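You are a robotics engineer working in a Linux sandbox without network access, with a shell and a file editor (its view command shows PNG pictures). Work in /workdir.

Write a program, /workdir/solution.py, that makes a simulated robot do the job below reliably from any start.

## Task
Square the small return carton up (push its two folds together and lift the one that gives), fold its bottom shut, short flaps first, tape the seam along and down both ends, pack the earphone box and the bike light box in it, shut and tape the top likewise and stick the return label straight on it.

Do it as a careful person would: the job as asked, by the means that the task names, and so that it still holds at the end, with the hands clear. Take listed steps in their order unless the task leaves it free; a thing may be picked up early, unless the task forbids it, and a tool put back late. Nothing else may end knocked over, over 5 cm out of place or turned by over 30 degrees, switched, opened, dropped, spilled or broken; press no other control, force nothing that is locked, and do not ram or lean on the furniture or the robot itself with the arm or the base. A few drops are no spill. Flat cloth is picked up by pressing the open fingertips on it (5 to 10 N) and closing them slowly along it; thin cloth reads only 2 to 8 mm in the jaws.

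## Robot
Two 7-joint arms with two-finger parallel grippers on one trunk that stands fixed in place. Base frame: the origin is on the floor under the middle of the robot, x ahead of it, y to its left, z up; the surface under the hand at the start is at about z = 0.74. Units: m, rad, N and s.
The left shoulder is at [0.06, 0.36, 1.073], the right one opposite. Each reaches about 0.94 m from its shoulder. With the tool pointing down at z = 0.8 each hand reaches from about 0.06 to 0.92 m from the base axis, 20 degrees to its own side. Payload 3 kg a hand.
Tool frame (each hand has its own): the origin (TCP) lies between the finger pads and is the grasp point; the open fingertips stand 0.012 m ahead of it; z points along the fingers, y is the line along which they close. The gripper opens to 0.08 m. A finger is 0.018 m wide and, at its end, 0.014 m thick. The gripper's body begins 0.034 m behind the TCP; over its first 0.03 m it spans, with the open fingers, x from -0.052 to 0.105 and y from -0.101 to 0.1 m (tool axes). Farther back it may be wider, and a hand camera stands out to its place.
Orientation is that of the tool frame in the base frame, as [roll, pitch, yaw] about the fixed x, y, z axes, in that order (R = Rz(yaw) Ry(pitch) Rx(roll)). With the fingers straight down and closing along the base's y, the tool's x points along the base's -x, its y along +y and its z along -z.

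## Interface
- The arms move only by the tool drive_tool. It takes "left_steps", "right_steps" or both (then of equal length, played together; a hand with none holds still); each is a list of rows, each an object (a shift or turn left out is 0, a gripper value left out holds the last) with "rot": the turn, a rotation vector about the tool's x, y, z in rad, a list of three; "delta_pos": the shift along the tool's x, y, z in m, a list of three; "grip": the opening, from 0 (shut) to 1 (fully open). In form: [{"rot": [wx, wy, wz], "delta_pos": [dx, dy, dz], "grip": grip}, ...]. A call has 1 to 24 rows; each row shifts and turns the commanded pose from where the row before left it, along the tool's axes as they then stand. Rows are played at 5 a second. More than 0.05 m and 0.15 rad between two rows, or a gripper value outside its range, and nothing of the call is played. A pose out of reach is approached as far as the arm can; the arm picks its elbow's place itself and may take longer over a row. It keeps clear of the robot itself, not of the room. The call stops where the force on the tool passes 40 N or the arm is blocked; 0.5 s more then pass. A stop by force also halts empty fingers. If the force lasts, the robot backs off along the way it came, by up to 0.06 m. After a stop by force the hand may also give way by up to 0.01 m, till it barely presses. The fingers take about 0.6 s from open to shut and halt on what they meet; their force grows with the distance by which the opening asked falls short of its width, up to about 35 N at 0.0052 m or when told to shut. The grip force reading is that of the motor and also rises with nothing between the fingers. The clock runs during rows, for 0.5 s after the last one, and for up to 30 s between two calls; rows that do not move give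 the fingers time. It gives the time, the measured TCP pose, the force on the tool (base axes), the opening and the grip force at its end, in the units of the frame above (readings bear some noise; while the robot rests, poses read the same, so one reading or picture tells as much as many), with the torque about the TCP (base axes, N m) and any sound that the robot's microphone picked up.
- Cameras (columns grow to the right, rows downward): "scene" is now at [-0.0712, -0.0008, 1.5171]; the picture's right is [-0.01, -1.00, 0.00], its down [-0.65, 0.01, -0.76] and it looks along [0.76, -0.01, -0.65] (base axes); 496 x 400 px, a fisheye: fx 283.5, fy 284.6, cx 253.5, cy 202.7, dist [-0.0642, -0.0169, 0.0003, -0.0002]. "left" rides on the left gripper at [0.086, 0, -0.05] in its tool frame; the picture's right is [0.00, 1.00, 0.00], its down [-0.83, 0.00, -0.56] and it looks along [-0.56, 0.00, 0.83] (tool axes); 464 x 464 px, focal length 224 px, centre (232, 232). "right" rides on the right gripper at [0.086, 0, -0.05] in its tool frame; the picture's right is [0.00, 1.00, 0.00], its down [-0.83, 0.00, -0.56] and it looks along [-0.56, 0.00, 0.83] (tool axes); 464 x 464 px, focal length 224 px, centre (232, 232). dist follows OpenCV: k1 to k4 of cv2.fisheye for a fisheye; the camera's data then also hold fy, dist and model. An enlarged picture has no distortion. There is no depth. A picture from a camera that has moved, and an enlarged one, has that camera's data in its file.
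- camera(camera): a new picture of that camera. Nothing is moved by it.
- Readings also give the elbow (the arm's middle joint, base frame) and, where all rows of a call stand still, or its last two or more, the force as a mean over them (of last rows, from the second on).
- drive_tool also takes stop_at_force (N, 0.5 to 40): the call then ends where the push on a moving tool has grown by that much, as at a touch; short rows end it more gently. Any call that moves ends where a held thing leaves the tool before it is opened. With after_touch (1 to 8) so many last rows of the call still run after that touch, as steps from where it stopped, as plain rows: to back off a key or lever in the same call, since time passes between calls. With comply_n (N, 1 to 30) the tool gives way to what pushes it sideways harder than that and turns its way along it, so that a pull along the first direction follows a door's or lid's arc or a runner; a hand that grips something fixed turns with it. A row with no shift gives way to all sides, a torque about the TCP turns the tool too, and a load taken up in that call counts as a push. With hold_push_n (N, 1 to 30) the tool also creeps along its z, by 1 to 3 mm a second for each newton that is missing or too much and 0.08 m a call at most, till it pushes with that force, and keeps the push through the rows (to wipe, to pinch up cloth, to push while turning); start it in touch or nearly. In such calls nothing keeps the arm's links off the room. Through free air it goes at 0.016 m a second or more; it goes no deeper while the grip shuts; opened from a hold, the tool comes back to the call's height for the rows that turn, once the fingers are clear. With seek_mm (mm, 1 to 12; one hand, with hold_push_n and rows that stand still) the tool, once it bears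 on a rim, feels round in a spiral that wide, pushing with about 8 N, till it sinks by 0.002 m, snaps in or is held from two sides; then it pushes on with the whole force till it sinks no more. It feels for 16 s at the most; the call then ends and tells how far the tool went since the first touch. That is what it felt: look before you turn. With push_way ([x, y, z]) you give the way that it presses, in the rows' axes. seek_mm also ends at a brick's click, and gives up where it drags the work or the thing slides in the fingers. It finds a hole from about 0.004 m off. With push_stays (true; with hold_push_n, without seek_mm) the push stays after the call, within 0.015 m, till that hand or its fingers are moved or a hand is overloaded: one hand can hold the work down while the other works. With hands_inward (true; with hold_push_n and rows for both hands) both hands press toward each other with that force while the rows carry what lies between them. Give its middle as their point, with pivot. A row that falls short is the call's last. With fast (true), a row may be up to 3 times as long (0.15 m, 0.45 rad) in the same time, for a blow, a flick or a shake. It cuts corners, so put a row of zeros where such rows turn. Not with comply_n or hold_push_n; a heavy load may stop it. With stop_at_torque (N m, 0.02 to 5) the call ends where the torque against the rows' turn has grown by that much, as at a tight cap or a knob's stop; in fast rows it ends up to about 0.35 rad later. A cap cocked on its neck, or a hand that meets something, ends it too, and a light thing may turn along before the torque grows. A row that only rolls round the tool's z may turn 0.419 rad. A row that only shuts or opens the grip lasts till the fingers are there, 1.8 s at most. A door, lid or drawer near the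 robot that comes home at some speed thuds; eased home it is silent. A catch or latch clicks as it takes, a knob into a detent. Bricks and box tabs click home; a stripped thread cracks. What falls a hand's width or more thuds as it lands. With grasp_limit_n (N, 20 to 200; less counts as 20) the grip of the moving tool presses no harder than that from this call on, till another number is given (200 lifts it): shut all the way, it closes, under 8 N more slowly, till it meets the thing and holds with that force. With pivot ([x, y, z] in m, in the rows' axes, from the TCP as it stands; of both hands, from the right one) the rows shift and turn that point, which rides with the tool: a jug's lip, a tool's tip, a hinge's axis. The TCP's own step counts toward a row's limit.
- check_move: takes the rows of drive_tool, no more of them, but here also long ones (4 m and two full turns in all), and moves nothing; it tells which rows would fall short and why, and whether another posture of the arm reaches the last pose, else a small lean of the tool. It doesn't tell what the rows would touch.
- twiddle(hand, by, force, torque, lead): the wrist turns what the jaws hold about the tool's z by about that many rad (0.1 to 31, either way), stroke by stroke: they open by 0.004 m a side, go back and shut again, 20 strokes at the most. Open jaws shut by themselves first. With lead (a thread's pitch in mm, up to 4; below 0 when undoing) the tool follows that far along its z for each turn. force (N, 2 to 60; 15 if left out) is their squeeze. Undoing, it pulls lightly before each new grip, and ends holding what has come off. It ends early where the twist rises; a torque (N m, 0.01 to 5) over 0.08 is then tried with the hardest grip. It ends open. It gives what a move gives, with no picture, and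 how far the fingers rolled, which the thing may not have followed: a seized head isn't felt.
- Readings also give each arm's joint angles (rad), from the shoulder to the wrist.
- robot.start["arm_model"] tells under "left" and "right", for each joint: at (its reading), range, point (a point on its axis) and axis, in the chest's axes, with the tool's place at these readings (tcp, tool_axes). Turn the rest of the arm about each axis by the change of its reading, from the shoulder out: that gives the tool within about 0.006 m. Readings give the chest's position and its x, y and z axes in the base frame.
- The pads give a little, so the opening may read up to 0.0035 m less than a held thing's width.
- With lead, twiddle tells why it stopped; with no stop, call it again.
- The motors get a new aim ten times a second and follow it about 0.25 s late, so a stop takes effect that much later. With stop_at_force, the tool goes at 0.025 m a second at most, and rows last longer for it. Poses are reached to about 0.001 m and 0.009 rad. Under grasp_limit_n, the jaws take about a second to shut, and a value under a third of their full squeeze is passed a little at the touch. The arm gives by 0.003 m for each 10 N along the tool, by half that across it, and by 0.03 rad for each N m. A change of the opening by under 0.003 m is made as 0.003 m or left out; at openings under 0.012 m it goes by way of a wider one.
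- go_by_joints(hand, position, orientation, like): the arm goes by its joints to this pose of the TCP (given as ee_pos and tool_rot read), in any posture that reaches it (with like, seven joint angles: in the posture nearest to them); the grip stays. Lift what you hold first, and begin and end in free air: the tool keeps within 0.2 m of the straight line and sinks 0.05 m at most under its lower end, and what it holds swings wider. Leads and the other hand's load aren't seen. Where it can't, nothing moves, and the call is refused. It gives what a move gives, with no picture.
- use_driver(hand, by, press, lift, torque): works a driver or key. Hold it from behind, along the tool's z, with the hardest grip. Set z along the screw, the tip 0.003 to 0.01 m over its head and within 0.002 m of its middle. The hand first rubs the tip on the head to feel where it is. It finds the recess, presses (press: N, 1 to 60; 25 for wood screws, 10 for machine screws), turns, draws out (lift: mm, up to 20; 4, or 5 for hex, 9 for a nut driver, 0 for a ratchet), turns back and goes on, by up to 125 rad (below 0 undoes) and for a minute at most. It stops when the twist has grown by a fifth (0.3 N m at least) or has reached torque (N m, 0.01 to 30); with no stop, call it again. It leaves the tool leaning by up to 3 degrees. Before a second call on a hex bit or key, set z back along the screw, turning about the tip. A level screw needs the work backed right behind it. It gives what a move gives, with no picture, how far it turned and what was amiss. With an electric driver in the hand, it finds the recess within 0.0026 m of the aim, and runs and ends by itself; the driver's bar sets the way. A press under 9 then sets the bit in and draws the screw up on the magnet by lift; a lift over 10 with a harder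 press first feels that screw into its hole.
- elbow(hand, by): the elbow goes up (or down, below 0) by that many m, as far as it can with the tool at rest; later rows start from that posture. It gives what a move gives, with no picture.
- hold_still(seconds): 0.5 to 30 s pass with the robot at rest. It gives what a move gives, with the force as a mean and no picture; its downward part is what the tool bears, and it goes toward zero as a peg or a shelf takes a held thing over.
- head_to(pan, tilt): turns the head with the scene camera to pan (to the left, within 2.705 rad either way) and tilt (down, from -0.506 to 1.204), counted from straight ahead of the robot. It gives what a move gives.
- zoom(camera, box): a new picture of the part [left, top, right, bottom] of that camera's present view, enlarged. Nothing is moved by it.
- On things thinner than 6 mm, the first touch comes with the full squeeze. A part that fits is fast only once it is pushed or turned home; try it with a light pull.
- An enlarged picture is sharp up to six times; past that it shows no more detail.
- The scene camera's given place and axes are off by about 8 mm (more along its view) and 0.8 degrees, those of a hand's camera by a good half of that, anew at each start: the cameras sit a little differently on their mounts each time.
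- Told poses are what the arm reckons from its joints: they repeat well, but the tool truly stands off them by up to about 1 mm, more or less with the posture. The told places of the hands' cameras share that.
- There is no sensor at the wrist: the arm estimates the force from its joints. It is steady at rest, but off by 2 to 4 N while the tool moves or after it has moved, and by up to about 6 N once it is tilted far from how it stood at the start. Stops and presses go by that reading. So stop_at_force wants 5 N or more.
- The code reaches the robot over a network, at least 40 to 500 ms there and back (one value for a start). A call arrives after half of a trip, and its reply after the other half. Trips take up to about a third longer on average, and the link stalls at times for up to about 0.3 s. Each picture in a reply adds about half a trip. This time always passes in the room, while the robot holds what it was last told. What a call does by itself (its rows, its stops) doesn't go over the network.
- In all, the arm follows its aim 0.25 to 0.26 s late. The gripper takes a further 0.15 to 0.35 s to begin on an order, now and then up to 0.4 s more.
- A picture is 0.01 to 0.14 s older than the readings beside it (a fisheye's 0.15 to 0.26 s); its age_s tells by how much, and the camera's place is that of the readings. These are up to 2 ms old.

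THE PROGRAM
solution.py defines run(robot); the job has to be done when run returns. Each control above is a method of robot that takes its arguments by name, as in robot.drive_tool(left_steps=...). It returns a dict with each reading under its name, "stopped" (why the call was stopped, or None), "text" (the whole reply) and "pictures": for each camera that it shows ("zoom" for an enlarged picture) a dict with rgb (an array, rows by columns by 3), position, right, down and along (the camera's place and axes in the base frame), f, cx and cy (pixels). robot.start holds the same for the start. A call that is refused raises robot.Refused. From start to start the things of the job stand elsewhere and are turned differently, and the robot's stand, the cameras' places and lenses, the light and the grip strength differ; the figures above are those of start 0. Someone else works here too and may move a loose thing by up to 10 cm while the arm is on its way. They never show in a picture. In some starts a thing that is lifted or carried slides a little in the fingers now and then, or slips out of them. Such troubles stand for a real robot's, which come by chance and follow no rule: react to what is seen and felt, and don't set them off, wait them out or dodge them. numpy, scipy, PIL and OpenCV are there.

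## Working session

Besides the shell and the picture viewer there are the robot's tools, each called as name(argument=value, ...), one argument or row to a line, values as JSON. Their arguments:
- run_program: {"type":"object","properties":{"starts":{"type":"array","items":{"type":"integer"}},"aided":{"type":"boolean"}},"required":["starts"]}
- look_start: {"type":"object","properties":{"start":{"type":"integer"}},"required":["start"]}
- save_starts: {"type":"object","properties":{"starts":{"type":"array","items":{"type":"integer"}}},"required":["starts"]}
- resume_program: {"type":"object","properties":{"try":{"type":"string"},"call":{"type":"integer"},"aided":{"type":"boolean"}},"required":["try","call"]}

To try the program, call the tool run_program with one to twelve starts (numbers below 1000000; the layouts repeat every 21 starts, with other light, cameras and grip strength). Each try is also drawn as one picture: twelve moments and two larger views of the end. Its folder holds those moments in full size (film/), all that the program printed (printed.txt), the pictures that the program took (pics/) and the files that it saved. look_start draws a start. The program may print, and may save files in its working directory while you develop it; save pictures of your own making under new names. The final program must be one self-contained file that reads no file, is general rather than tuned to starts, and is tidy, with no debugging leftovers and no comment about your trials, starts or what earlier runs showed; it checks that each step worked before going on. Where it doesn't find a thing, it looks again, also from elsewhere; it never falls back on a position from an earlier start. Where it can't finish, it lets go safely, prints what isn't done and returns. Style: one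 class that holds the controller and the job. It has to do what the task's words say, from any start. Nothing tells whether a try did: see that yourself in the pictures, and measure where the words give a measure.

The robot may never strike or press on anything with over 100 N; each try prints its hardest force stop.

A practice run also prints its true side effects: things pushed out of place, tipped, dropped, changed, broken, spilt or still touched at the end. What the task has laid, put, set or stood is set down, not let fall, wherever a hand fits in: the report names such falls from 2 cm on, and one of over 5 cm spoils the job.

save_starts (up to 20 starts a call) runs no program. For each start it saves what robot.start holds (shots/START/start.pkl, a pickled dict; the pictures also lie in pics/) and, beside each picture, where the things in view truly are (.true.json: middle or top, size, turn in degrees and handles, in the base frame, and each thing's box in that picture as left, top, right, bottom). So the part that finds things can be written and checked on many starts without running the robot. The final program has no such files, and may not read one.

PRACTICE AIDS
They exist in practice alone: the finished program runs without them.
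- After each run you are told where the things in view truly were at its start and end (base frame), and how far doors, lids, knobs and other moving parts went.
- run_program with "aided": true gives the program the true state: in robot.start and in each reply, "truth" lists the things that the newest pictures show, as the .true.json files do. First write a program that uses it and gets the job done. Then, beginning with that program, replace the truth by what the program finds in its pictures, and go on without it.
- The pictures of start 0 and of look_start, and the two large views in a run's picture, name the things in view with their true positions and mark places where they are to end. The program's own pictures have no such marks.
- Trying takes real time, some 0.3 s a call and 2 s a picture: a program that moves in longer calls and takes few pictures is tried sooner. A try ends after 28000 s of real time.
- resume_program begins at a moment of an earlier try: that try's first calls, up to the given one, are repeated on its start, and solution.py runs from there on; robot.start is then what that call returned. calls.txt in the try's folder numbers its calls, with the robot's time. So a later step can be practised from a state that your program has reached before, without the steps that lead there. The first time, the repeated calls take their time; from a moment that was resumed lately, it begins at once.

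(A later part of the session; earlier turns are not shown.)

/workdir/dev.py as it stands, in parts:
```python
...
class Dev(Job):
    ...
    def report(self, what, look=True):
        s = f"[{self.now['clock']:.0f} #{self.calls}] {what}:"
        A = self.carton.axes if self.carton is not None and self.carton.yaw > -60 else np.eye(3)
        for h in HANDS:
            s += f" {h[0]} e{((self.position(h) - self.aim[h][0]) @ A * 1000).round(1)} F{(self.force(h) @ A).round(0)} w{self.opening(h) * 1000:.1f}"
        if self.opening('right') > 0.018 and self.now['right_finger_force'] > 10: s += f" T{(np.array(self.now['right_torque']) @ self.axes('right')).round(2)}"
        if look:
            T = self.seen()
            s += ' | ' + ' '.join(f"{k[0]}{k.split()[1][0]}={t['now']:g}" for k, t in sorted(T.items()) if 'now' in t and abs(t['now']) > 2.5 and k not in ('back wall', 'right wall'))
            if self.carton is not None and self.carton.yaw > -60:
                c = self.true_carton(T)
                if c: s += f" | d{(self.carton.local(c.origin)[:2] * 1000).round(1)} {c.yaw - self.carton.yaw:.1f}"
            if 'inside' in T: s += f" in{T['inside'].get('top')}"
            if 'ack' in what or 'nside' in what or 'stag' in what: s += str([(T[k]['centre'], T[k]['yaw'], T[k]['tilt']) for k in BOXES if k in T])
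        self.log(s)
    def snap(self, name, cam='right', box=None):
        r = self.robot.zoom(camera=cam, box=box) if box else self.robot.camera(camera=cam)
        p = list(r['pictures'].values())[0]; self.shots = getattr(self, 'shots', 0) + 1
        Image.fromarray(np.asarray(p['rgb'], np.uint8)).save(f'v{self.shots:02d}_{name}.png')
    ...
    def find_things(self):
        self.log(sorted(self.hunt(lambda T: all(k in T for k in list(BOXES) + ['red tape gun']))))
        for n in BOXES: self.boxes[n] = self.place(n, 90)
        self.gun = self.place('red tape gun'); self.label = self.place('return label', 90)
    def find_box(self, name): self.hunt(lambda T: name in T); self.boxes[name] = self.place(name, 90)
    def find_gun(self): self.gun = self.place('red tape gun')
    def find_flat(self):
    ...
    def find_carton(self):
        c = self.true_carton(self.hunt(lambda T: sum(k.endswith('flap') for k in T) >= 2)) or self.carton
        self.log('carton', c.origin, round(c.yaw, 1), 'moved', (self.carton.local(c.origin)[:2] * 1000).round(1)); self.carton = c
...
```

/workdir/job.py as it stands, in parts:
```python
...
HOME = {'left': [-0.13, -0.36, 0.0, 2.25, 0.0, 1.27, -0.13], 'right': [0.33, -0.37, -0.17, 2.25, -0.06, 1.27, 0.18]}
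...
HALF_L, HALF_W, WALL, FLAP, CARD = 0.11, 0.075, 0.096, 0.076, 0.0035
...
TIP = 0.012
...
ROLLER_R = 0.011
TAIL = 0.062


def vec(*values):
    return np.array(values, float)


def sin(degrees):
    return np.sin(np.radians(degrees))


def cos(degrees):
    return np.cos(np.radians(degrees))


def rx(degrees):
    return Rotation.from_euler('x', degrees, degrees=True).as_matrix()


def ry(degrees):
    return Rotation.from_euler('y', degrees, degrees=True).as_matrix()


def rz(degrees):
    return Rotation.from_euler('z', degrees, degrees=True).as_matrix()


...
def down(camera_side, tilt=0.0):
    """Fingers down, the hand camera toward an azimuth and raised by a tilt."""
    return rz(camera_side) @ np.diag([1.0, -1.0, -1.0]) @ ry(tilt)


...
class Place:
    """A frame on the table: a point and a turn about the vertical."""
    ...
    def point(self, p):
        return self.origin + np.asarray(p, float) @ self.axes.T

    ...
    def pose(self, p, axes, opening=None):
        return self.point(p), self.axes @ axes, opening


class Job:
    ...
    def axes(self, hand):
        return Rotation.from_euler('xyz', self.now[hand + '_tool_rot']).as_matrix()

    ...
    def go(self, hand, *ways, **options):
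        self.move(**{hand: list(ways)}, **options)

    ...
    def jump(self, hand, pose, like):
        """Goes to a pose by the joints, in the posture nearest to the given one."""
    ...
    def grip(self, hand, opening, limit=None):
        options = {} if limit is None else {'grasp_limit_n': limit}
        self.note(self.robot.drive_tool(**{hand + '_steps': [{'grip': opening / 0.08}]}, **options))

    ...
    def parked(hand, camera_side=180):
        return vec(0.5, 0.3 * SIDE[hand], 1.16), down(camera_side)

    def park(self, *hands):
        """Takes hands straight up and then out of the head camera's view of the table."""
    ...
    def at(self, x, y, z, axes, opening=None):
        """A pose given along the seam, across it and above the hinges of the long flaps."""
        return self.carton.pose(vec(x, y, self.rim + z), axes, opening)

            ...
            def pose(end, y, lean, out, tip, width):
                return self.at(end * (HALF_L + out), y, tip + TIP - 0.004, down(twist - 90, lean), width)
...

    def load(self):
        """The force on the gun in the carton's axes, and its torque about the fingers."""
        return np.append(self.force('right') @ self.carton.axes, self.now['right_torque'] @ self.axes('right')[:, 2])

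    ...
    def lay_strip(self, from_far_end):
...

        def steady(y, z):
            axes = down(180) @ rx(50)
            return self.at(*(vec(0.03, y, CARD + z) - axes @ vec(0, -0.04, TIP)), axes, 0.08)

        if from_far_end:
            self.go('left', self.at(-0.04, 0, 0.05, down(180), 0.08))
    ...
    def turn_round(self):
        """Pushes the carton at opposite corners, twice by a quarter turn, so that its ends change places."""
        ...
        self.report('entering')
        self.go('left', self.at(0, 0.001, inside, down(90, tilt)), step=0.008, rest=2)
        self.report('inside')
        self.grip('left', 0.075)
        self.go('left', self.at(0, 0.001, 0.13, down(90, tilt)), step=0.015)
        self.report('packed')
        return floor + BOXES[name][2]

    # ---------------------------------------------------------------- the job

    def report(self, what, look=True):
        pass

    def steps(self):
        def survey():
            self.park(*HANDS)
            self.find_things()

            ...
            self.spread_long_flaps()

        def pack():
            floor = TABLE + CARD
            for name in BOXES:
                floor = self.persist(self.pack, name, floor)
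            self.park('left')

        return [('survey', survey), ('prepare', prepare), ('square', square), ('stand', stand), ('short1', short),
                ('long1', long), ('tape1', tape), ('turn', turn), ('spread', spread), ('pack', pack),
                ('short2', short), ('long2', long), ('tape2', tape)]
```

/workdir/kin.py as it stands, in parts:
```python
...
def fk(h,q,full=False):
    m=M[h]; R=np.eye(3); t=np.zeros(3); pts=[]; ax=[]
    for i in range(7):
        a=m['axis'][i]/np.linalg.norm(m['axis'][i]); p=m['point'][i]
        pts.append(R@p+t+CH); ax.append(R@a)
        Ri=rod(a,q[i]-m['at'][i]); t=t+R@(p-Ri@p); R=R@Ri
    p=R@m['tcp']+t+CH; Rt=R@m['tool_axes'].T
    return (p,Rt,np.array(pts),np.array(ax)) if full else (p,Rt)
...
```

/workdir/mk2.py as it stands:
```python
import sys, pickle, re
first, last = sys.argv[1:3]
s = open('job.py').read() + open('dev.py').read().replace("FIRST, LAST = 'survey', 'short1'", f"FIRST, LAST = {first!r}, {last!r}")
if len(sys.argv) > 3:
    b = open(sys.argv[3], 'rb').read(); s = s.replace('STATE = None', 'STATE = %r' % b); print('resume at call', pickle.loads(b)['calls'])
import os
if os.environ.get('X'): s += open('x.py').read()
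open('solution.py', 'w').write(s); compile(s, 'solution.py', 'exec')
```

View /workdir/tmp/m.png

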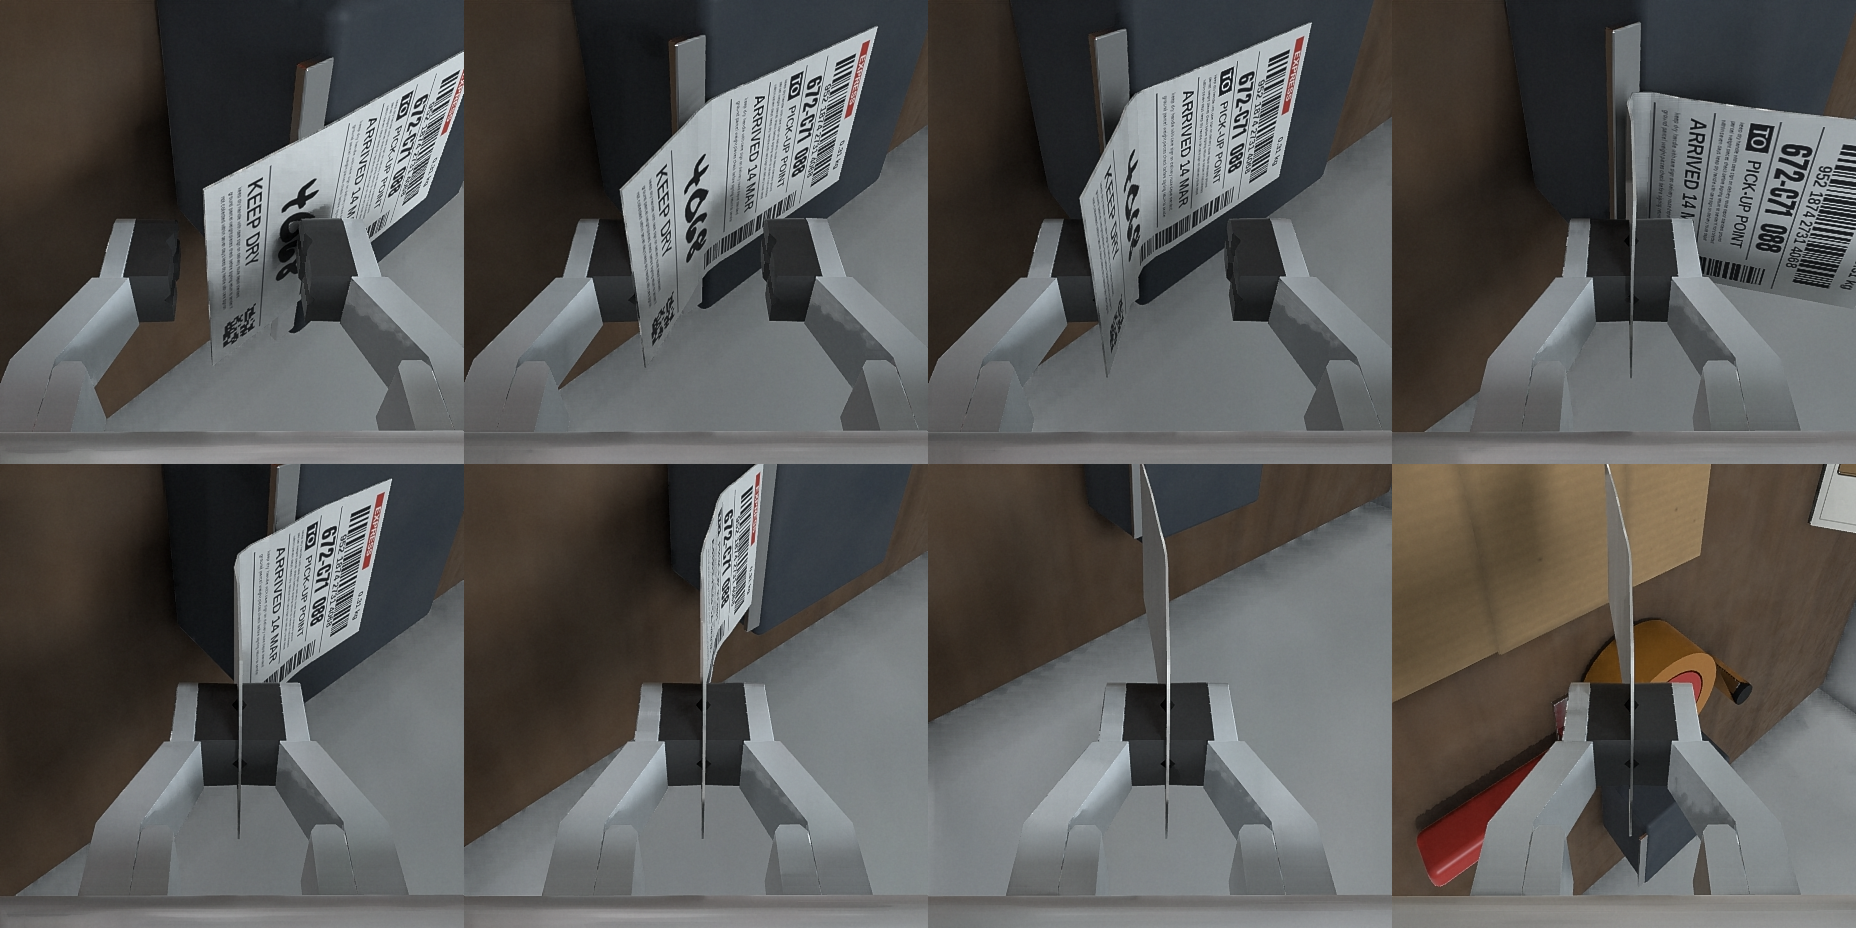

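```bash
cd /workdir && cat > tmp/k8.py <<'E'
import sys; sys.path.insert(0,'/workdir')
import kin, numpy as np, json
from job import *
from scipy.optimize import least_squares
np.set_printoptions(precision=2,suppress=True,linewidth=200)
def solve(h,p,R,q3,q0):
    def f(x):
        q=np.insert(x,2,q3); pc,Rc=kin.fk(h,q); return np.r_[p-pc,.3*Rotation.from_matrix(R@Rc.T).as_rotvec()]
    r=least_squares(f,np.delete(q0,2)); return np.insert(r.x,2,q3),r.cost
def follow(h,poses,q,q3=0):
    for p,R in poses:
        p0,R0=kin.fk(h,q); rv=Rotation.from_matrix(R0.T@R).as_rotvec()
        for s in np.linspace(0,1,7)[1:]:
            q,c=solve(h,p0+(p-p0)*s,R0@Rotation.from_rotvec(rv*s).as_matrix(),q3,q)
    return q,c
if __name__=='__main__':
  for n in range(20):
    d=json.load(open(f'shots/{n}/pics/000_scene.true.json')); L=d if isinstance(d,list) else [v for v in d.values() if isinstance(v,list)][0]
    t=[t for t in L if t['name']=='return label']
    if not t: print(n,'none'); continue
    t=t[0]; P=Place(*t['centre'][:2],t['yaw']+90,.815); out=[]
    for side,pitch in ((90,54),(270,54),(270,62)):
        R=P.axes@down(side)@rx((90-pitch)*(1 if side==90 else -1))
        q,c=follow('right',[(vec(.55,-.35,1.05),down(side+P.yaw)),(P.point(vec(-.07,0,.05)),R)],np.array(HOME['right']))
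        out.append('q5 %.2f q6 %.2f q7 %.2f c%.0e'%(q[4],q[5],q[6],c))
    print(n,P.origin[:2],P.yaw,R[:,2],out)
E
python3 tmp/k8.py
```

```text
0 [ 0.7  -0.52] -17.0 [-0.45  0.14 -0.88] ['q5 0.03 q6 1.58 q7 1.61 c4e-17', 'q5 0.03 q6 1.58 q7 -1.53 c4e-17', 'q5 0.03 q6 1.37 q7 -1.53 c7e-19']
1 [ 0.64 -0.33] -23.0 [-0.43  0.18 -0.88] ['q5 0.26 q6 1.34 q7 1.87 c1e-22', 'q5 0.26 q6 1.34 q7 -1.27 c1e-22', 'q5 0.23 q6 1.17 q7 -1.25 c4e-23']
2 [ 0.73 -0.46] -10.0 [-0.46  0.08 -0.88] ['q5 0.01 q6 1.62 q7 1.59 c2e-30', 'q5 0.01 q6 1.62 q7 -1.55 c5e-30', 'q5 0.01 q6 1.41 q7 -1.55 c3e-18']
3 [ 0.74 -0.42] 0.0 [-0.47  0.   -0.88] ['q5 -0.05 q6 1.64 q7 1.50 c8e-30', 'q5 -0.05 q6 1.64 q7 -1.65 c2e-29', 'q5 -0.04 q6 1.42 q7 -1.65 c3e-18']
4 [ 0.72 -0.36] 26.0 [-0.42 -0.21 -0.88] ['q5 -0.24 q6 1.51 q7 1.24 c2e-18', 'q5 -0.24 q6 1.51 q7 -1.90 c2e-18', 'q5 -0.21 q6 1.32 q7 -1.91 c7e-20']
5 [ 0.82 -0.38] -38.0 [-0.37  0.29 -0.88] ['q5 0.35 q6 1.88 q7 2.18 c4e-06', 'q5 0.35 q6 1.88 q7 -0.96 c4e-06', 'q5 0.27 q6 1.56 q7 -1.01 c3e-20']
6 [ 0.63 -0.48] 35.0 [-0.38 -0.27 -0.88] ['q5 -0.45 q6 1.24 q7 1.06 c6e-22', 'q5 -0.45 q6 1.24 q7 -2.08 c6e-22', 'q5 -0.39 q6 1.09 q7 -2.12 c4e-22']
7 [ 0.74 -0.38] 0.0 [-0.47  0.   -0.88] ['q5 -0.01 q6 1.63 q7 1.55 c3e-16', 'q5 -0.01 q6 1.63 q7 -1.59 c3e-16', 'q5 -0.01 q6 1.41 q7 -1.59 c2e-18']
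8 [ 0.78 -0.52] 8.0 [-0.46 -0.07 -0.88] ['q5 -0.20 q6 1.85 q7 1.24 c3e-23', 'q5 -0.20 q6 1.85 q7 -1.90 c3e-23', 'q5 -0.16 q6 1.56 q7 -1.88 c5e-24']
9 [ 0.74 -0.47] 0.0 [-0.47  0.   -0.88] ['q5 -0.09 q6 1.65 q7 1.44 c3e-28', 'q5 -0.09 q6 1.65 q7 -1.70 c3e-28', 'q5 -0.08 q6 1.43 q7 -1.70 c1e-17']
10 [ 0.75 -0.49] 16.0 [-0.45 -0.13 -0.88] ['q5 -0.25 q6 1.63 q7 1.20 c8e-27', 'q5 -0.25 q6 1.63 q7 -1.95 c8e-27', 'q5 -0.21 q6 1.42 q7 -1.95 c7e-17']
11 [ 0.71 -0.42] -27.0 [-0.42  0.21 -0.88] ['q5 0.21 q6 1.52 q7 1.86 c5e-18', 'q5 0.21 q6 1.52 q7 -1.29 c5e-18', 'q5 0.18 q6 1.33 q7 -1.28 c1e-19']
12 [ 0.74 -0.38] 0.0 [-0.47  0.   -0.88] ['q5 -0.01 q6 1.63 q7 1.55 c3e-16', 'q5 -0.01 q6 1.63 q7 -1.59 c3e-16', 'q5 -0.01 q6 1.41 q7 -1.59 c2e-18']
13 [ 0.69 -0.39] 17.0 [-0.45 -0.14 -0.88] ['q5 -0.19 q6 1.48 q7 1.32 c1e-19', 'q5 -0.19 q6 1.48 q7 -1.82 c1e-19', 'q5 -0.16 q6 1.29 q7 -1.83 c6e-21']
14 [ 0.79 -0.38] 0.0 [-0.47  0.   -0.88] ['q5 -0.01 q6 1.85 q7 1.55 c4e-16', 'q5 -0.01 q6 1.85 q7 -1.59 c4e-16', 'q5 -0.01 q6 1.56 q7 -1.59 c4e-26']
15 [ 0.76 -0.4 ] -8.0 [-0.46  0.07 -0.88] ['q5 0.04 q6 1.70 q7 1.63 c2e-25', 'q5 0.04 q6 1.70 q7 -1.51 c2e-25', 'q5 0.04 q6 1.47 q7 -1.51 c8e-17']
16 [ 0.63 -0.51] 4.0 [-0.47 -0.03 -0.88] ['q5 -0.18 q6 1.38 q7 1.36 c4e-21', 'q5 -0.18 q6 1.38 q7 -1.78 c4e-21', 'q5 -0.16 q6 1.20 q7 -1.80 c1e-21']
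17 [ 0.66 -0.44] -14.0 [-0.46  0.11 -0.88] ['q5 0.06 q6 1.45 q7 1.65 c2e-20', 'q5 0.06 q6 1.45 q7 -1.49 c2e-20', 'q5 0.06 q6 1.26 q7 -1.49 c1e-21']
18 [ 0.69 -0.46] -10.0 [-0.46  0.08 -0.88] ['q5 0.01 q6 1.53 q7 1.58 c1e-18', 'q5 0.01 q6 1.53 q7 -1.56 c1e-18', 'q5 0.01 q6 1.33 q7 -1.56 c3e-20']
19 [ 0.74 -0.42] 0.0 [-0.47  0.   -0.88] ['q5 -0.05 q6 1.64 q7 1.50 c8e-30', 'q5 -0.05 q6 1.64 q7 -1.65 c2e-29', 'q5 -0.04 q6 1.42 q7 -1.65 c3e-18']
```

```bash
cd /workdir && sed -i 's/(1 if side==90 else -1)/(-1 if side==90 else 1)/; s/((90,54),(270,54),(270,62))/((270,54),(270,62))/' tmp/k8.py && cat >> tmp/k8.py <<'E'
  for y in (0,.09):
   for yaw in (-18+75*y,10,43,80):
    P=Place(.64-.15*y,y,yaw,.843); out=[]
    for side,pitch in ((270,56),(270,62)):
      for q3 in (0,):
        R=P.axes@down(side)@rx((90-pitch)*(-1 if side==90 else 1))
        q,c=follow('right',[(vec(.6,-.1,1.0),down(side+P.yaw)),(P.point(vec(-.035,0,.02)),R)],np.array(HOME['right']),q3)
        out.append(str(q))
    print(y,yaw,out)
E
python3 tmp/k8.py | cut -c1-170
```

```text
0 [ 0.7  -0.52] -17.0 [ 0.45 -0.14 -0.88] ['q5 -2.32 q6 -0.05 q7 0.70 c2e-25', 'q5 -1.01 q6 -0.04 q7 -0.62 c3e-23']
1 [ 0.64 -0.33] -23.0 [ 0.43 -0.18 -0.88] ['q5 -1.82 q6 0.28 q7 0.65 c2e-21', 'q5 -1.43 q6 0.20 q7 0.24 c1e-27']
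2 [ 0.73 -0.46] -10.0 [ 0.46 -0.08 -0.88] ['q5 -2.29 q6 -0.08 q7 0.63 c6e-23', 'q5 -0.68 q6 -0.06 q7 -0.96 c2e-20']
3 [ 0.74 -0.42] 0.0 [ 0.47 -0.   -0.88] ['q5 2.01 q6 -0.02 q7 -3.56 c1e-18', 'q5 0.90 q6 -0.00 q7 -2.47 c3e-20']
4 [ 0.72 -0.36] 26.0 [ 0.42  0.21 -0.88] ['q5 1.60 q6 0.26 q7 -3.55 c2e-24', 'q5 1.14 q6 0.22 q7 -3.10 c2e-28']
5 [ 0.82 -0.38] -38.0 [ 0.37 -0.29 -0.88] ['q5 -1.14 q6 0.43 q7 0.14 c4e-30', 'q5 -0.80 q6 0.44 q7 -0.18 c2e-18']
6 [ 0.63 -0.48] 35.0 [ 0.38  0.27 -0.88] ['q5 1.35 q6 0.51 q7 -3.75 c3e-26', 'q5 1.10 q6 0.43 q7 -3.49 c2e-28']
7 [ 0.74 -0.38] 0.0 [ 0.47 -0.   -0.88] ['q5 -0.09 q6 -0.31 q7 -1.52 c7e-20', 'q5 -0.20 q6 -0.09 q7 -1.42 c5e-06']
8 [ 0.78 -0.52] 8.0 [ 0.46  0.07 -0.88] ['q5 1.39 q6 0.20 q7 -3.23 c8e-24', 'q5 0.85 q6 0.22 q7 -2.72 c1e-27']
9 [ 0.74 -0.47] 0.0 [ 0.47 -0.   -0.88] ['q5 1.84 q6 0.04 q7 -3.46 c4e-19', 'q5 0.97 q6 0.05 q7 -2.61 c3e-27']
10 [ 0.75 -0.49] 16.0 [ 0.45  0.13 -0.88] ['q5 1.44 q6 0.27 q7 -3.40 c2e-24', 'q5 0.99 q6 0.26 q7 -2.97 c1e-16']
11 [ 0.71 -0.42] -27.0 [ 0.42 -0.21 -0.88] ['q5 -1.69 q6 0.21 q7 0.42 c6e-25', 'q5 -1.17 q6 0.18 q7 -0.09 c4e-25']
12 [ 0.74 -0.38] 0.0 [ 0.47 -0.   -0.88] ['q5 -0.09 q6 -0.31 q7 -1.52 c7e-20', 'q5 -0.20 q6 -0.09 q7 -1.42 c5e-06']
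13 [ 0.69 -0.39] 17.0 [ 0.45  0.14 -0.88] ['q5 1.83 q6 0.18 q7 -3.66 c3e-21', 'q5 1.29 q6 0.14 q7 -3.11 c2e-24']
14 [ 0.79 -0.38] 0.0 [ 0.47 -0.   -0.88] ['q5 -0.14 q6 -0.21 q7 -1.48 c8e-30', 'q5 0.16 q6 0.01 q7 -1.73 c7e-21']
15 [ 0.76 -0.4 ] -8.0 [ 0.46 -0.07 -0.88] ['q5 -1.87 q6 -0.04 q7 0.25 c3e-17', 'q5 -0.68 q6 -0.00 q7 -0.89 c2e-22']
16 [ 0.63 -0.51] 4.0 [ 0.47  0.03 -0.88] ['q5 2.04 q6 0.18 q7 -3.84 c1e-16', 'q5 1.52 q6 0.11 q7 -3.31 c1e-21']
17 [ 0.66 -0.44] -14.0 [ 0.46 -0.11 -0.88] ['q5 -2.46 q6 0.03 q7 0.92 c1e-29', 'q5 -1.54 q6 -0.02 q7 -0.07 c1e-25']
18 [ 0.69 -0.46] -10.0 [ 0.46 -0.08 -0.88] ['q5 3.45 q6 -0.07 q7 -5.04 c7e-19', 'q5 0.21 q6 -0.14 q7 -1.72 c1e-21']
19 [ 0.74 -0.42] 0.0 [ 0.47 -0.   -0.88] ['q5 2.01 q6 -0.02 q7 -3.56 c1e-18', 'q5 0.90 q6 -0.00 q7 -2.47 c3e-20']
0 -18 ['[ 0.64  0.55  0.    1.93 -1.06  0.55  0.28]', '[ 0.63  0.54  0.    1.93 -0.86  0.53  0.1 ]']
0 10 ['[ 0.5   0.52  0.    2.02 -1.37  0.18  0.07]', '[ 0.52  0.51  0.    2.05 -0.94  0.2  -0.33]']
0 43 ['[ 0.66  0.54  0.    2.01  1.44  0.05 -3.08]', '[ 0.63  0.51  0.    2.09  0.82  0.08 -2.5 ]']
0 80 ['[ 0.48  0.54  0.    1.94  1.08  0.53 -3.41]', '[ 0.49  0.54  0.    1.94  0.87  0.51 -3.22]']
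0.09 -11.25 ['[ 0.76  0.64  0.    1.78 -0.98  0.58  0.19]', '[ 0.75  0.64  0.    1.77 -0.78  0.57  0.01]']
0.09 10 ['[ 0.66  0.6   0.    1.88 -1.15  0.29 -0.02]', '[ 0.67  0.6   0.    1.89 -0.82  0.31 -0.33]']
0.09 43 ['[ 0.78  0.62  0.    1.94  1.01 -0.02 -2.56]', '[ 0.7   0.59  0.    2.    0.33  0.07 -1.94]']
0.09 80 ['[ 0.62  0.62  0.    1.83  1.05  0.47 -3.26]', '[ 0.62  0.62  0.    1.82  0.81  0.47 -3.04]']
```

```bash
cd /workdir && cat > tmp/hand.py <<'E'
import sys; sys.path.insert(0,'/workdir')
import numpy as np
from job import *
from scipy.spatial import cKDTree
def boxpts(x,y,z,d=.006):
    g=[np.linspace(a,b,max(2,int(abs(b-a)/d)+1)) for a,b in (x,y,z)]
    P=np.stack(np.meshgrid(*g,indexing='ij'),-1); m=np.ones(P.shape[:3],bool); m[1:-1,1:-1,1:-1]=False
    return P[m]
def cyl(r,z0,z1):
    a,z=np.meshgrid(np.linspace(0,6.28,40),np.arange(z0,z1,.008)); return np.c_[r*np.cos(a).ravel(),r*np.sin(a).ravel(),z.ravel()]
def hand(w):
    P=[boxpts((-.009,.009),(s*w/2,s*(w/2+.013)),(-.007,.012),.004) for s in (1,-1)]+[boxpts((-.01,.01),(s*w/2,s*(w/2+.025)),(-.034,-.012)) for s in (1,-1)]
    P+=[boxpts((-.022,.022),(-.102,.102),(-.105,-.034)),boxpts((-.052,-.028),(-.017,.017),(-.079,-.04)),boxpts((.07,.105),(-.015,.015),(-.079,-.045)),boxpts((.02,.08),(-.01,.01),(-.09,-.07)),cyl(.05,-.28,-.105),boxpts((-.03,.03),(-.09,0),(-.145,-.11))]
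    return np.vstack(P)
def world(P,p,R): return P@R.T+p
def gap(A,B): return cKDTree(A).query(B)[0].min()
if __name__=='__main__':
    t=60; R=down(270)@rx(90-t); z=R[:,2]; print(z)
    A=np.vstack([world(hand(w),vec(-.02,0,.002)-.024*z+vec(sin(t),0,cos(t))*w/2,R) for w in (0,.02)])
    T=cKDTree(A); res=[]
    for x in (.025,.036):
      for cam in range(0,360,15):
        for tilt in range(-30,46,10):
          for roll in range(-30,31,10):
            Rl=down(cam,tilt)@rx(roll); H=hand(0)@Rl.T; low=H[H[:,2].argmin()]
            if low@Rl[:,2]<0.005: continue
            B=H-low+vec(x,0,0); res.append((round(T.query(B[::3])[0].min(),3),x,cam,tilt,roll,round(np.degrees(np.arccos(-Rl[2,2])))))
    for lim in (15,25,35):
        print(lim,sorted([r for r in res if r[5]<=lim],reverse=True)[:10])
E
python3 tmp/hand.py | sed 's/np.float64//g'
```

```text
[ 5.00000000e-01 -1.11022302e-16 -8.66025404e-01]/workdir/tmp/hand.py:27: RuntimeWarning: invalid value encountered in arccos
  B=H-low+vec(x,0,0); res.append((round(T.query(B[::3])[0].min(),3),x,cam,tilt,roll,round(np.degrees(np.arccos(-Rl[2,2])))))
Traceback (most recent call last):
  File "/workdir/tmp/hand.py", line 27, in <module>
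    B=H-low+vec(x,0,0); res.append((round(T.query(B[::3])[0].min(),3),x,cam,tilt,roll,round(np.degrees(np.arccos(-Rl[2,2])))))
                                                                                      ~~~~~^^^^^^^^^^^^^^^^^^^^^^^^^^^^^^^^^
ValueError: cannot convert float NaN to integer
```

```bash
cd /workdir && sed -i 's/np.arccos(-Rl\[2,2\])/np.arccos(min(1,-Rl[2,2]))/' tmp/hand.py && python3 tmp/hand.py | sed 's/np.float64//g'
```

```text
[ 5.00000000e-01 -1.11022302e-16 -8.66025404e-01]
15 [((0.002), 0.036, 315, 0, -10, 10), ((0.002), 0.025, 180, 10, 0, 10), ((0.001), 0.036, 345, 10, 10, 14), ((0.001), 0.036, 345, 10, 0, 10), ((0.001), 0.036, 345, 10, -10, 14), ((0.001), 0.036, 345, 0, 10, 10), ((0.001), 0.036, 345, 0, 0, 0), ((0.001), 0.036, 345, 0, -10, 10), ((0.001), 0.036, 345, -10, 10, 14), ((0.001), 0.036, 345, -10, 0, 10)]
25 [((0.002), 0.036, 315, 0, -10, 10), ((0.002), 0.036, 180, 20, 10, 22), ((0.002), 0.036, 180, 20, -10, 22), ((0.002), 0.025, 330, -20, 10, 22), ((0.002), 0.025, 285, 0, -20, 20), ((0.002), 0.025, 180, 10, 0, 10), ((0.001), 0.036, 345, 20, -10, 22), ((0.001), 0.036, 345, 10, 20, 22), ((0.001), 0.036, 345, 10, 10, 14), ((0.001), 0.036, 345, 10, 0, 10)]
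35 [((0.002), 0.036, 345, -30, 10, 31), ((0.002), 0.036, 345, -30, 0, 30), ((0.002), 0.036, 345, -30, -10, 31), ((0.002), 0.036, 330, -20, -20, 28), ((0.002), 0.036, 315, 0, -10, 10), ((0.002), 0.036, 315, -20, -20, 28), ((0.002), 0.036, 225, 30, -10, 31), ((0.002), 0.036, 225, 20, -20, 28), ((0.002), 0.036, 210, 20, -20, 28), ((0.002), 0.036, 180, 30, 10, 31)]
```

```bash
cd /workdir && cat > tmp/h2.py <<'E'
from hand import *
for t in (60,54):
    R=down(270)@rx(90-t); z=R[:,2]
    A=np.vstack([world(hand(w),vec(-.02,0,.002)-.024*z+vec(sin(t),0,cos(t))*w/2,R) for w in (0,.02)])
    T=cKDTree(A); res=[]; H0=hand(0)
    for x in (.036,):
      for az in range(30,121,15):
        for lean in (35,45,55,65):
          for tw in (0,90,180,270):
            Rl=rz(az)@ry(lean)@down(tw); H=H0@Rl.T; f=H0[:,2]>0; low=H[f][H[f][:,2].argmin()]
            B=H-low+vec(x,0,0); rest=B[H0[:,2]<-.03][:,2].min()
            if rest>.004: res.append((float(round(T.query(B[::3])[0].min(),3)),az,lean,tw,float(round(rest,3))))
    print(t,sorted(res,reverse=True)[:24])
E
cd tmp && python3 h2.py
```

```text
60 [(0.001, 120, 35, 180, 0.018), (0.001, 105, 45, 180, 0.006), (0.001, 105, 35, 180, 0.018), (0.001, 90, 45, 180, 0.006), (0.001, 75, 45, 180, 0.006), (0.001, 60, 45, 180, 0.006), (0.001, 60, 35, 180, 0.018), (0.001, 45, 45, 180, 0.006), (0.001, 45, 35, 180, 0.018), (0.001, 30, 45, 180, 0.006), (0.001, 30, 35, 180, 0.018), (0.0, 120, 45, 180, 0.006), (0.0, 90, 35, 180, 0.018), (0.0, 75, 35, 180, 0.018)]
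54 [(0.002, 75, 35, 180, 0.018), (0.001, 120, 45, 180, 0.006), (0.001, 105, 45, 180, 0.006), (0.001, 90, 45, 180, 0.006), (0.001, 90, 35, 180, 0.018), (0.001, 75, 45, 180, 0.006), (0.001, 60, 45, 180, 0.006), (0.001, 60, 35, 180, 0.018), (0.001, 45, 45, 180, 0.006), (0.001, 45, 35, 180, 0.018), (0.001, 30, 45, 180, 0.006), (0.001, 30, 35, 180, 0.018), (0.0, 120, 35, 180, 0.018), (0.0, 105, 35, 180, 0.018)]
```

```bash
cd /workdir && cat > tmp/h2.py <<'E'
from hand import *
for t in (60,54):
    R=down(270)@rx(90-t); z=R[:,2]
    A=np.vstack([world(hand(w),vec(-.02,0,.002)-.024*z+vec(sin(t),0,cos(t))*w/2,R) for w in (0,.02)])
    T=cKDTree(A); res=[]; H0=hand(0)
    for x in (.036,):
      for az in range(0,121,15):
        for lean in (25,35,45,55):
          for tw in (0,30,90,180,270,330):
            Rl=rz(az)@ry(lean)@down(tw); H=H0@Rl.T; f=H0[:,2]>0; low=H[f][H[f][:,2].argmin()]
            B=H-low+vec(x,0,0); m=(H0[:,2]<-.03)&(B[:,0]<.12)&(B[:,1]<.125); rest=B[m][:,2].min()
            if rest>.004: res.append((float(round(T.query(B[::3])[0].min(),3)),az,lean,tw,float(round(rest,3))))
    print(t,sorted(res,reverse=True)[:16])
E
cd tmp && python3 h2.py
```

```text
60 [(0.003, 0, 25, 270, 0.012), (0.002, 45, 35, 330, 0.006), (0.002, 45, 25, 330, 0.018), (0.002, 30, 35, 330, 0.006), (0.002, 15, 35, 330, 0.006), (0.002, 15, 35, 0, 0.008), (0.002, 15, 25, 270, 0.009), (0.002, 15, 25, 30, 0.017), (0.002, 0, 35, 30, 0.006), (0.002, 0, 35, 0, 0.012), (0.001, 120, 35, 180, 0.018), (0.001, 120, 25, 180, 0.029), (0.001, 120, 25, 90, 0.004), (0.001, 120, 25, 30, 0.016), (0.001, 105, 45, 180, 0.006), (0.001, 105, 35, 180, 0.018)]
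54 [(0.006, 0, 35, 0, 0.012), (0.003, 15, 35, 0, 0.008), (0.003, 0, 35, 30, 0.006), (0.003, 0, 25, 270, 0.012), (0.002, 75, 35, 180, 0.018), (0.002, 75, 25, 330, 0.016), (0.002, 75, 25, 270, 0.004), (0.002, 75, 25, 180, 0.029), (0.002, 60, 25, 180, 0.029), (0.002, 60, 25, 90, 0.004), (0.002, 60, 25, 0, 0.011), (0.002, 45, 35, 330, 0.006), (0.002, 45, 25, 330, 0.018), (0.002, 30, 35, 330, 0.006), (0.002, 15, 25, 330, 0.018), (0.002, 15, 25, 180, 0.029)]
```

```bash
cd /workdir && cat runs/037_start3/printed.txt | cut -c1-150; cat > tmp/h2.py <<'E'
from hand import *
for t in (60,54):
    R=down(270)@rx(90-t); z=R[:,2]
    A=np.vstack([world(hand(w),vec(-.02,0.037,.002)-.024*z+vec(sin(t),0,cos(t))*w/2,R) for w in (0,.02)])
    T=cKDTree(A); res=[]
    for w in (.08,.04,0):
      H0=hand(w)
      for cam in (180,0):
        for az in (90,60,45):
          for lean in (40,50,60,70):
            Rl=rz(az)@ry(lean)@down(cam-90); H=H0@Rl.T
            f=(H0[:,2]>0)&((H0@Rl.T)@(rz(az)[:,0])<(H0[H0[:,2]>0]@Rl.T@rz(az)[:,0]).min()+.015); low=H[f][H[f][:,2].argmin()]
            B=H-low+vec(.04,.06,0); m=(abs(B[:,0])<.118)&(abs(B[:,1])<.083)&(H0[:,2]<-.01); rest=B[m][:,2].min()
            if rest>.002: res.append((float(round(T.query(B[::3])[0].min(),3)),w,cam,az,lean,float(round(rest,3)),float(round(B[:,2].min(),3))))
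    print(t,sorted(res,reverse=True)[:14])
E
cd tmp && python3 h2.py
```

```text
touch [0.717, -0.049, 0.794] -90.0 59 [0.752, 0.836] [-0.4  1.5  1.6] 0.0004 [ 0.6936 -0.0499  0.8312]
20 [0.702, -0.049, 0.776] -90.0 26 [0.752, 0.8] [2.2 1.7 2.3] 0.0004 [ 0.6647 -0.0497  0.7955]
flat [0.7, -0.049, 0.765] -90.0 1 [0.751, 0.779] [ 0.6 -2.1  4.9] 0.0004 [ 0.6598 -0.0502  0.7744]
open [0.703, -0.048, 0.766] -89.0 8 [0.753, 0.779] [-1.3 -1.   0.8] 0.0203 [ 0.6683 -0.0497  0.7791]
back [0.667, -0.055, 0.767] -96.0 20 [0.753, 0.782] [ 1.6 -1.9  0.8] 0.0203 [ 0.6329 -0.0501  0.7823]
away [0.635, -0.061, 0.818] -109.0 86 [0.78, 0.855] [-0.1  0.1 -1.8] 0.0203 [ 0.6179 -0.0499  0.8491]
   STOP 50.5 stopped in row 7 (right hand): the force on the tool passed its limit at 41 N (the readings are from after the stop); the commanded pose 
press [0.69, -0.053, 0.768] -98.0 93 [0.75, 0.786] [0.6 0.9 5.4] 0.0304 [ 0.7038 -0.0501  0.7965]
after [0.687, -0.053, 0.77] -98.0 86 [0.752, 0.787] [0.8 2.4 0.5] 0.0304 [ 0.6994 -0.0503  0.7982]
after2 [0.664, -0.056, 0.8] -100.0 97 [0.765, 0.834] [ 0.4 -0.6 -1.5] 0.0304 [ 0.6691 -0.0497  0.827 ]
60 [(0.038, 0.08, 180, 90, 70, 0.008, -0.118), (0.035, 0.08, 0, 60, 70, 0.008, -0.118), (0.032, 0.08, 0, 90, 70, 0.008, -0.118), (0.029, 0.08, 180, 60, 60, 0.012, -0.1), (0.029, 0.08, 0, 60, 60, 0.012, -0.1), (0.027, 0.04, 0, 60, 70, 0.008, -0.099), (0.024, 0.08, 0, 90, 60, 0.012, -0.1), (0.024, 0.04, 180, 90, 70, 0.008, -0.099), (0.022, 0.04, 0, 90, 70, 0.008, -0.099), (0.021, 0.08, 180, 90, 60, 0.012, -0.1), (0.018, 0.08, 0, 45, 50, 0.013, -0.079), (0.017, 0.08, 180, 60, 50, 0.015, -0.079), (0.017, 0.08, 0, 60, 50, 0.015, -0.079), (0.011, 0.04, 180, 90, 60, 0.012, -0.083)]
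54 [(0.041, 0.08, 180, 90, 70, 0.008, -0.118), (0.039, 0.08, 0, 60, 70, 0.008, -0.118), (0.037, 0.08, 0, 60, 60, 0.012, -0.1), (0.036, 0.08, 180, 60, 60, 0.012, -0.1), (0.035, 0.08, 0, 90, 70, 0.008, -0.118), (0.035, 0.04, 0, 60, 70, 0.008, -0.099), (0.029, 0.08, 0, 90, 60, 0.012, -0.1), (0.029, 0.04, 180, 90, 70, 0.008, -0.099), (0.027, 0.08, 0, 45, 50, 0.013, -0.079), (0.027, 0.04, 0, 90, 70, 0.008, -0.099), (0.023, 0.08, 180, 90, 60, 0.012, -0.1), (0.023, 0.08, 180, 60, 50, 0.015, -0.079), (0.023, 0.08, 0, 60, 50, 0.015, -0.079), (0.02, 0.04, 0, 45, 60, 0.012, -0.083)]
```

```bash
cd /workdir && python3 - <<'E'
s=open('job.py').read()
s=s.replace("TAIL = 0.062\n","TAIL = 0.062\nLABEL_HALF, LABEL_TAB, LABEL_PITCH, FEEDER = vec(0.05, 0.033), 0.03, 60, 0.815\n".replace("vec(0.05, 0.033)","(0.05, 0.033)"))
s=s.replace('''
        def steady(y, z):
            axes = down(180) @ rx(50)
            return self.at(*(vec(0.03, y, CARD + z) - axes @ vec(0, -0.04, TIP)), axes, 0.08)
''','''
        def steady(y, z):
            return self.steadying(0.03, y, z, down(180) @ rx(50))
''')
s=s.replace('''    def load(self):
''','''    def steadying(self, x, y, z, axes):
        """The open left hand leaning out beside the carton, with its upper fingertip over a point of the top."""
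        return self.at(*(vec(x, y, CARD + z) - axes @ vec(0, -0.04, TIP)), axes, 0.08)

    def load(self):
''')
s=s.replace('''    # ---------------------------------------------------------------- the job
''','''    # ---------------------------------------------------------------- the label

    @staticmethod
    def scooping(label, x, z, opening):
        """The right hand leaning over a label, with the edge of its lower fingertip at a point along and above it."""
        axes = down(270) @ rx(90 - LABEL_PITCH)
        return label.pose(vec(x, 0, z) - axes @ vec(0, opening / 2, TIP), axes, opening)

    def holding_tab(self, label, angle, opening, lift=0.0):
        """The grip on the raised tab while the rest of the label stands on its far end at an angle."""
        body = 2 * LABEL_HALF[0] - LABEL_TAB
        return self.scooping(label, LABEL_HALF[0] - body * cos(angle) - 0.012 * cos(LABEL_PITCH),
                             body * sin(angle) + 0.012 * sin(LABEL_PITCH) + lift, opening)

    def take_label(self):
        """Raises the tab that overhangs the feeder with one finger, pinches it and peels the label off."""
        label, wide = self.label, 0.048
        bearing = np.degrees(np.arctan2(label.origin[1] + 0.36, label.origin[0] - 0.2))
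        wrist = np.clip((label.yaw - bearing) / 12, -1.2, 1.2)
        self.grip('right', wide)
        self.jump('right', self.scooping(label, -0.09, 0.06, wide),
                  [np.radians(bearing), 0.5, 0.0, 2.1, wrist, 0.2, -1.57 - 1.4 * wrist])
        self.report('before label')
        self.go('right', self.scooping(label, -0.06, 0.005, wide), self.scooping(label, -0.047, -0.017, wide), step=0.01)
        self.go('right', self.scooping(label, -0.043, -0.017, wide), self.scooping(label, -0.043, 0.002, wide), step=0.004, rest=1)
        self.report('under label')
        self.go('right', self.holding_tab(label, 0, wide), step=0.004, rest=1)
        self.report('label raised')
        self.go('right', *[self.holding_tab(label, 0, w) for w in np.linspace(wide, 0, 13)], rest=4, grasp_limit_n=200)
        self.report('label pinched')
        self.go('right', *[self.scooping(label, x, z, 0) for x, z in ((-0.035, 0.025), (-0.05, 0.06), (-0.08, 0.16))], step=0.01)
        self.report('label peeled')

    def stick_label(self):
        """Lays the label on the front flap, far end first; the left hand pins it while the right lets go, then presses it on."""
        place = Place(*self.carton.point(vec(0, HALF_W / 2, 0))[:2], self.carton.yaw, self.rim + CARD)

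        def pin(y, z):
            return self.steadying(0.04, y, z, down(160) @ rx(54))

        self.jump('right', self.holding_tab(place, LABEL_PITCH + 5, 0, 0.06), [0.7, 0.5, 0.0, 1.9, -0.9, 0.55, 0.1])
        self.report('label over')
        self.go('right', self.holding_tab(place, LABEL_PITCH + 5, 0, 0.01), step=0.02)
        self.go('right', *[self.holding_tab(place, a, 0) for a in range(LABEL_PITCH + 5, -1, -5)], step=0.005, rest=2)
        self.report('label laid')
        self.go('left', pin(0.16, 0.1), pin(0.12, 0.015))
        self.go('left', pin(0.062, 0.012), pin(0.062, -0.007), step=0.006, rest=2)
        self.report('label pinned')
        self.go('right', *[self.holding_tab(place, 0, w) for w in (0.012, 0.02)], rest=3)
        p = self.aim['right'][0]
        self.go('right', (p + place.axes @ vec(-0.035, 0, 0.003),), step=0.004, rest=2)
        self.report('label left')
        self.go('right', (p + place.axes @ vec(-0.07, -0.03, 0.08),), step=0.015)
        self.jump('right', self.parked('right'), HOME['right'])
        self.report('label free')
        self.go('left', pin(0.07, 0.04), step=0.01)
        for x in (0.035, 0.0, -0.03, -0.04):
            self.go('left', place.pose(vec(x, 0, 0.035), down(180), 0.025))
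            self.go('left', place.pose(vec(x, 0, TIP - 0.005), down(180)), step=0.006, rest=4)
            self.report('label pressed')
            self.go('left', place.pose(vec(x, 0, 0.035), down(180)), step=0.01)
        self.park('left')
        self.report('label done')

    # ---------------------------------------------------------------- the job
''')
s=s.replace('''        return [('survey', survey)''','''        def label():
            self.find_carton()
            if self.front < 0:
                self.turn_round()
                self.find_carton()
            self.find_label()
            self.take_label()
            self.stick_label()

        return [('survey', survey)''')
s=s.replace("('tape2', tape)]","('tape2', tape), ('label', label)]")
open('job.py','w').write(s)
d=open('dev.py').read()
d=d.replace("self.label = self.place('return label', 90)","self.find_label()")
d=d.replace("    def find_gun(self)","    def find_label(self): self.label = self.place('return label', 90); self.label.origin[2] = FEEDER\n    def find_gun(self)")
d=d.replace("            if 'inside' in T:","            if 'label' in what and 'return label' in T: t = T['return label']; s += f\" L{t['centre']} {t['yaw']} {t['tilt']} {t['foot_top_z']}\"\n            if 'inside' in T:")
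open('dev.py','w').write(d)
E
cat > x.py <<'E'

class X(Dev):
    def report(self, what, look=True):
        if 'label' in what: self.snap(what.replace('label','').strip(), 'left' if what in ('label done','label pressed') else 'right')
        super().report(what, look)
        if what in ('gun back','label done'): self.snap(what[:4], 'scene', [190, 110, 340, 260])
        if what in ('clamped','half turned','set down','spread','inside'): self.snap(what[:4], 'scene', [130, 60, 390, 320])
def run(robot): X(robot).run()
E
X=1 python3 mk2.py survey label
```

```text
(no output)
```

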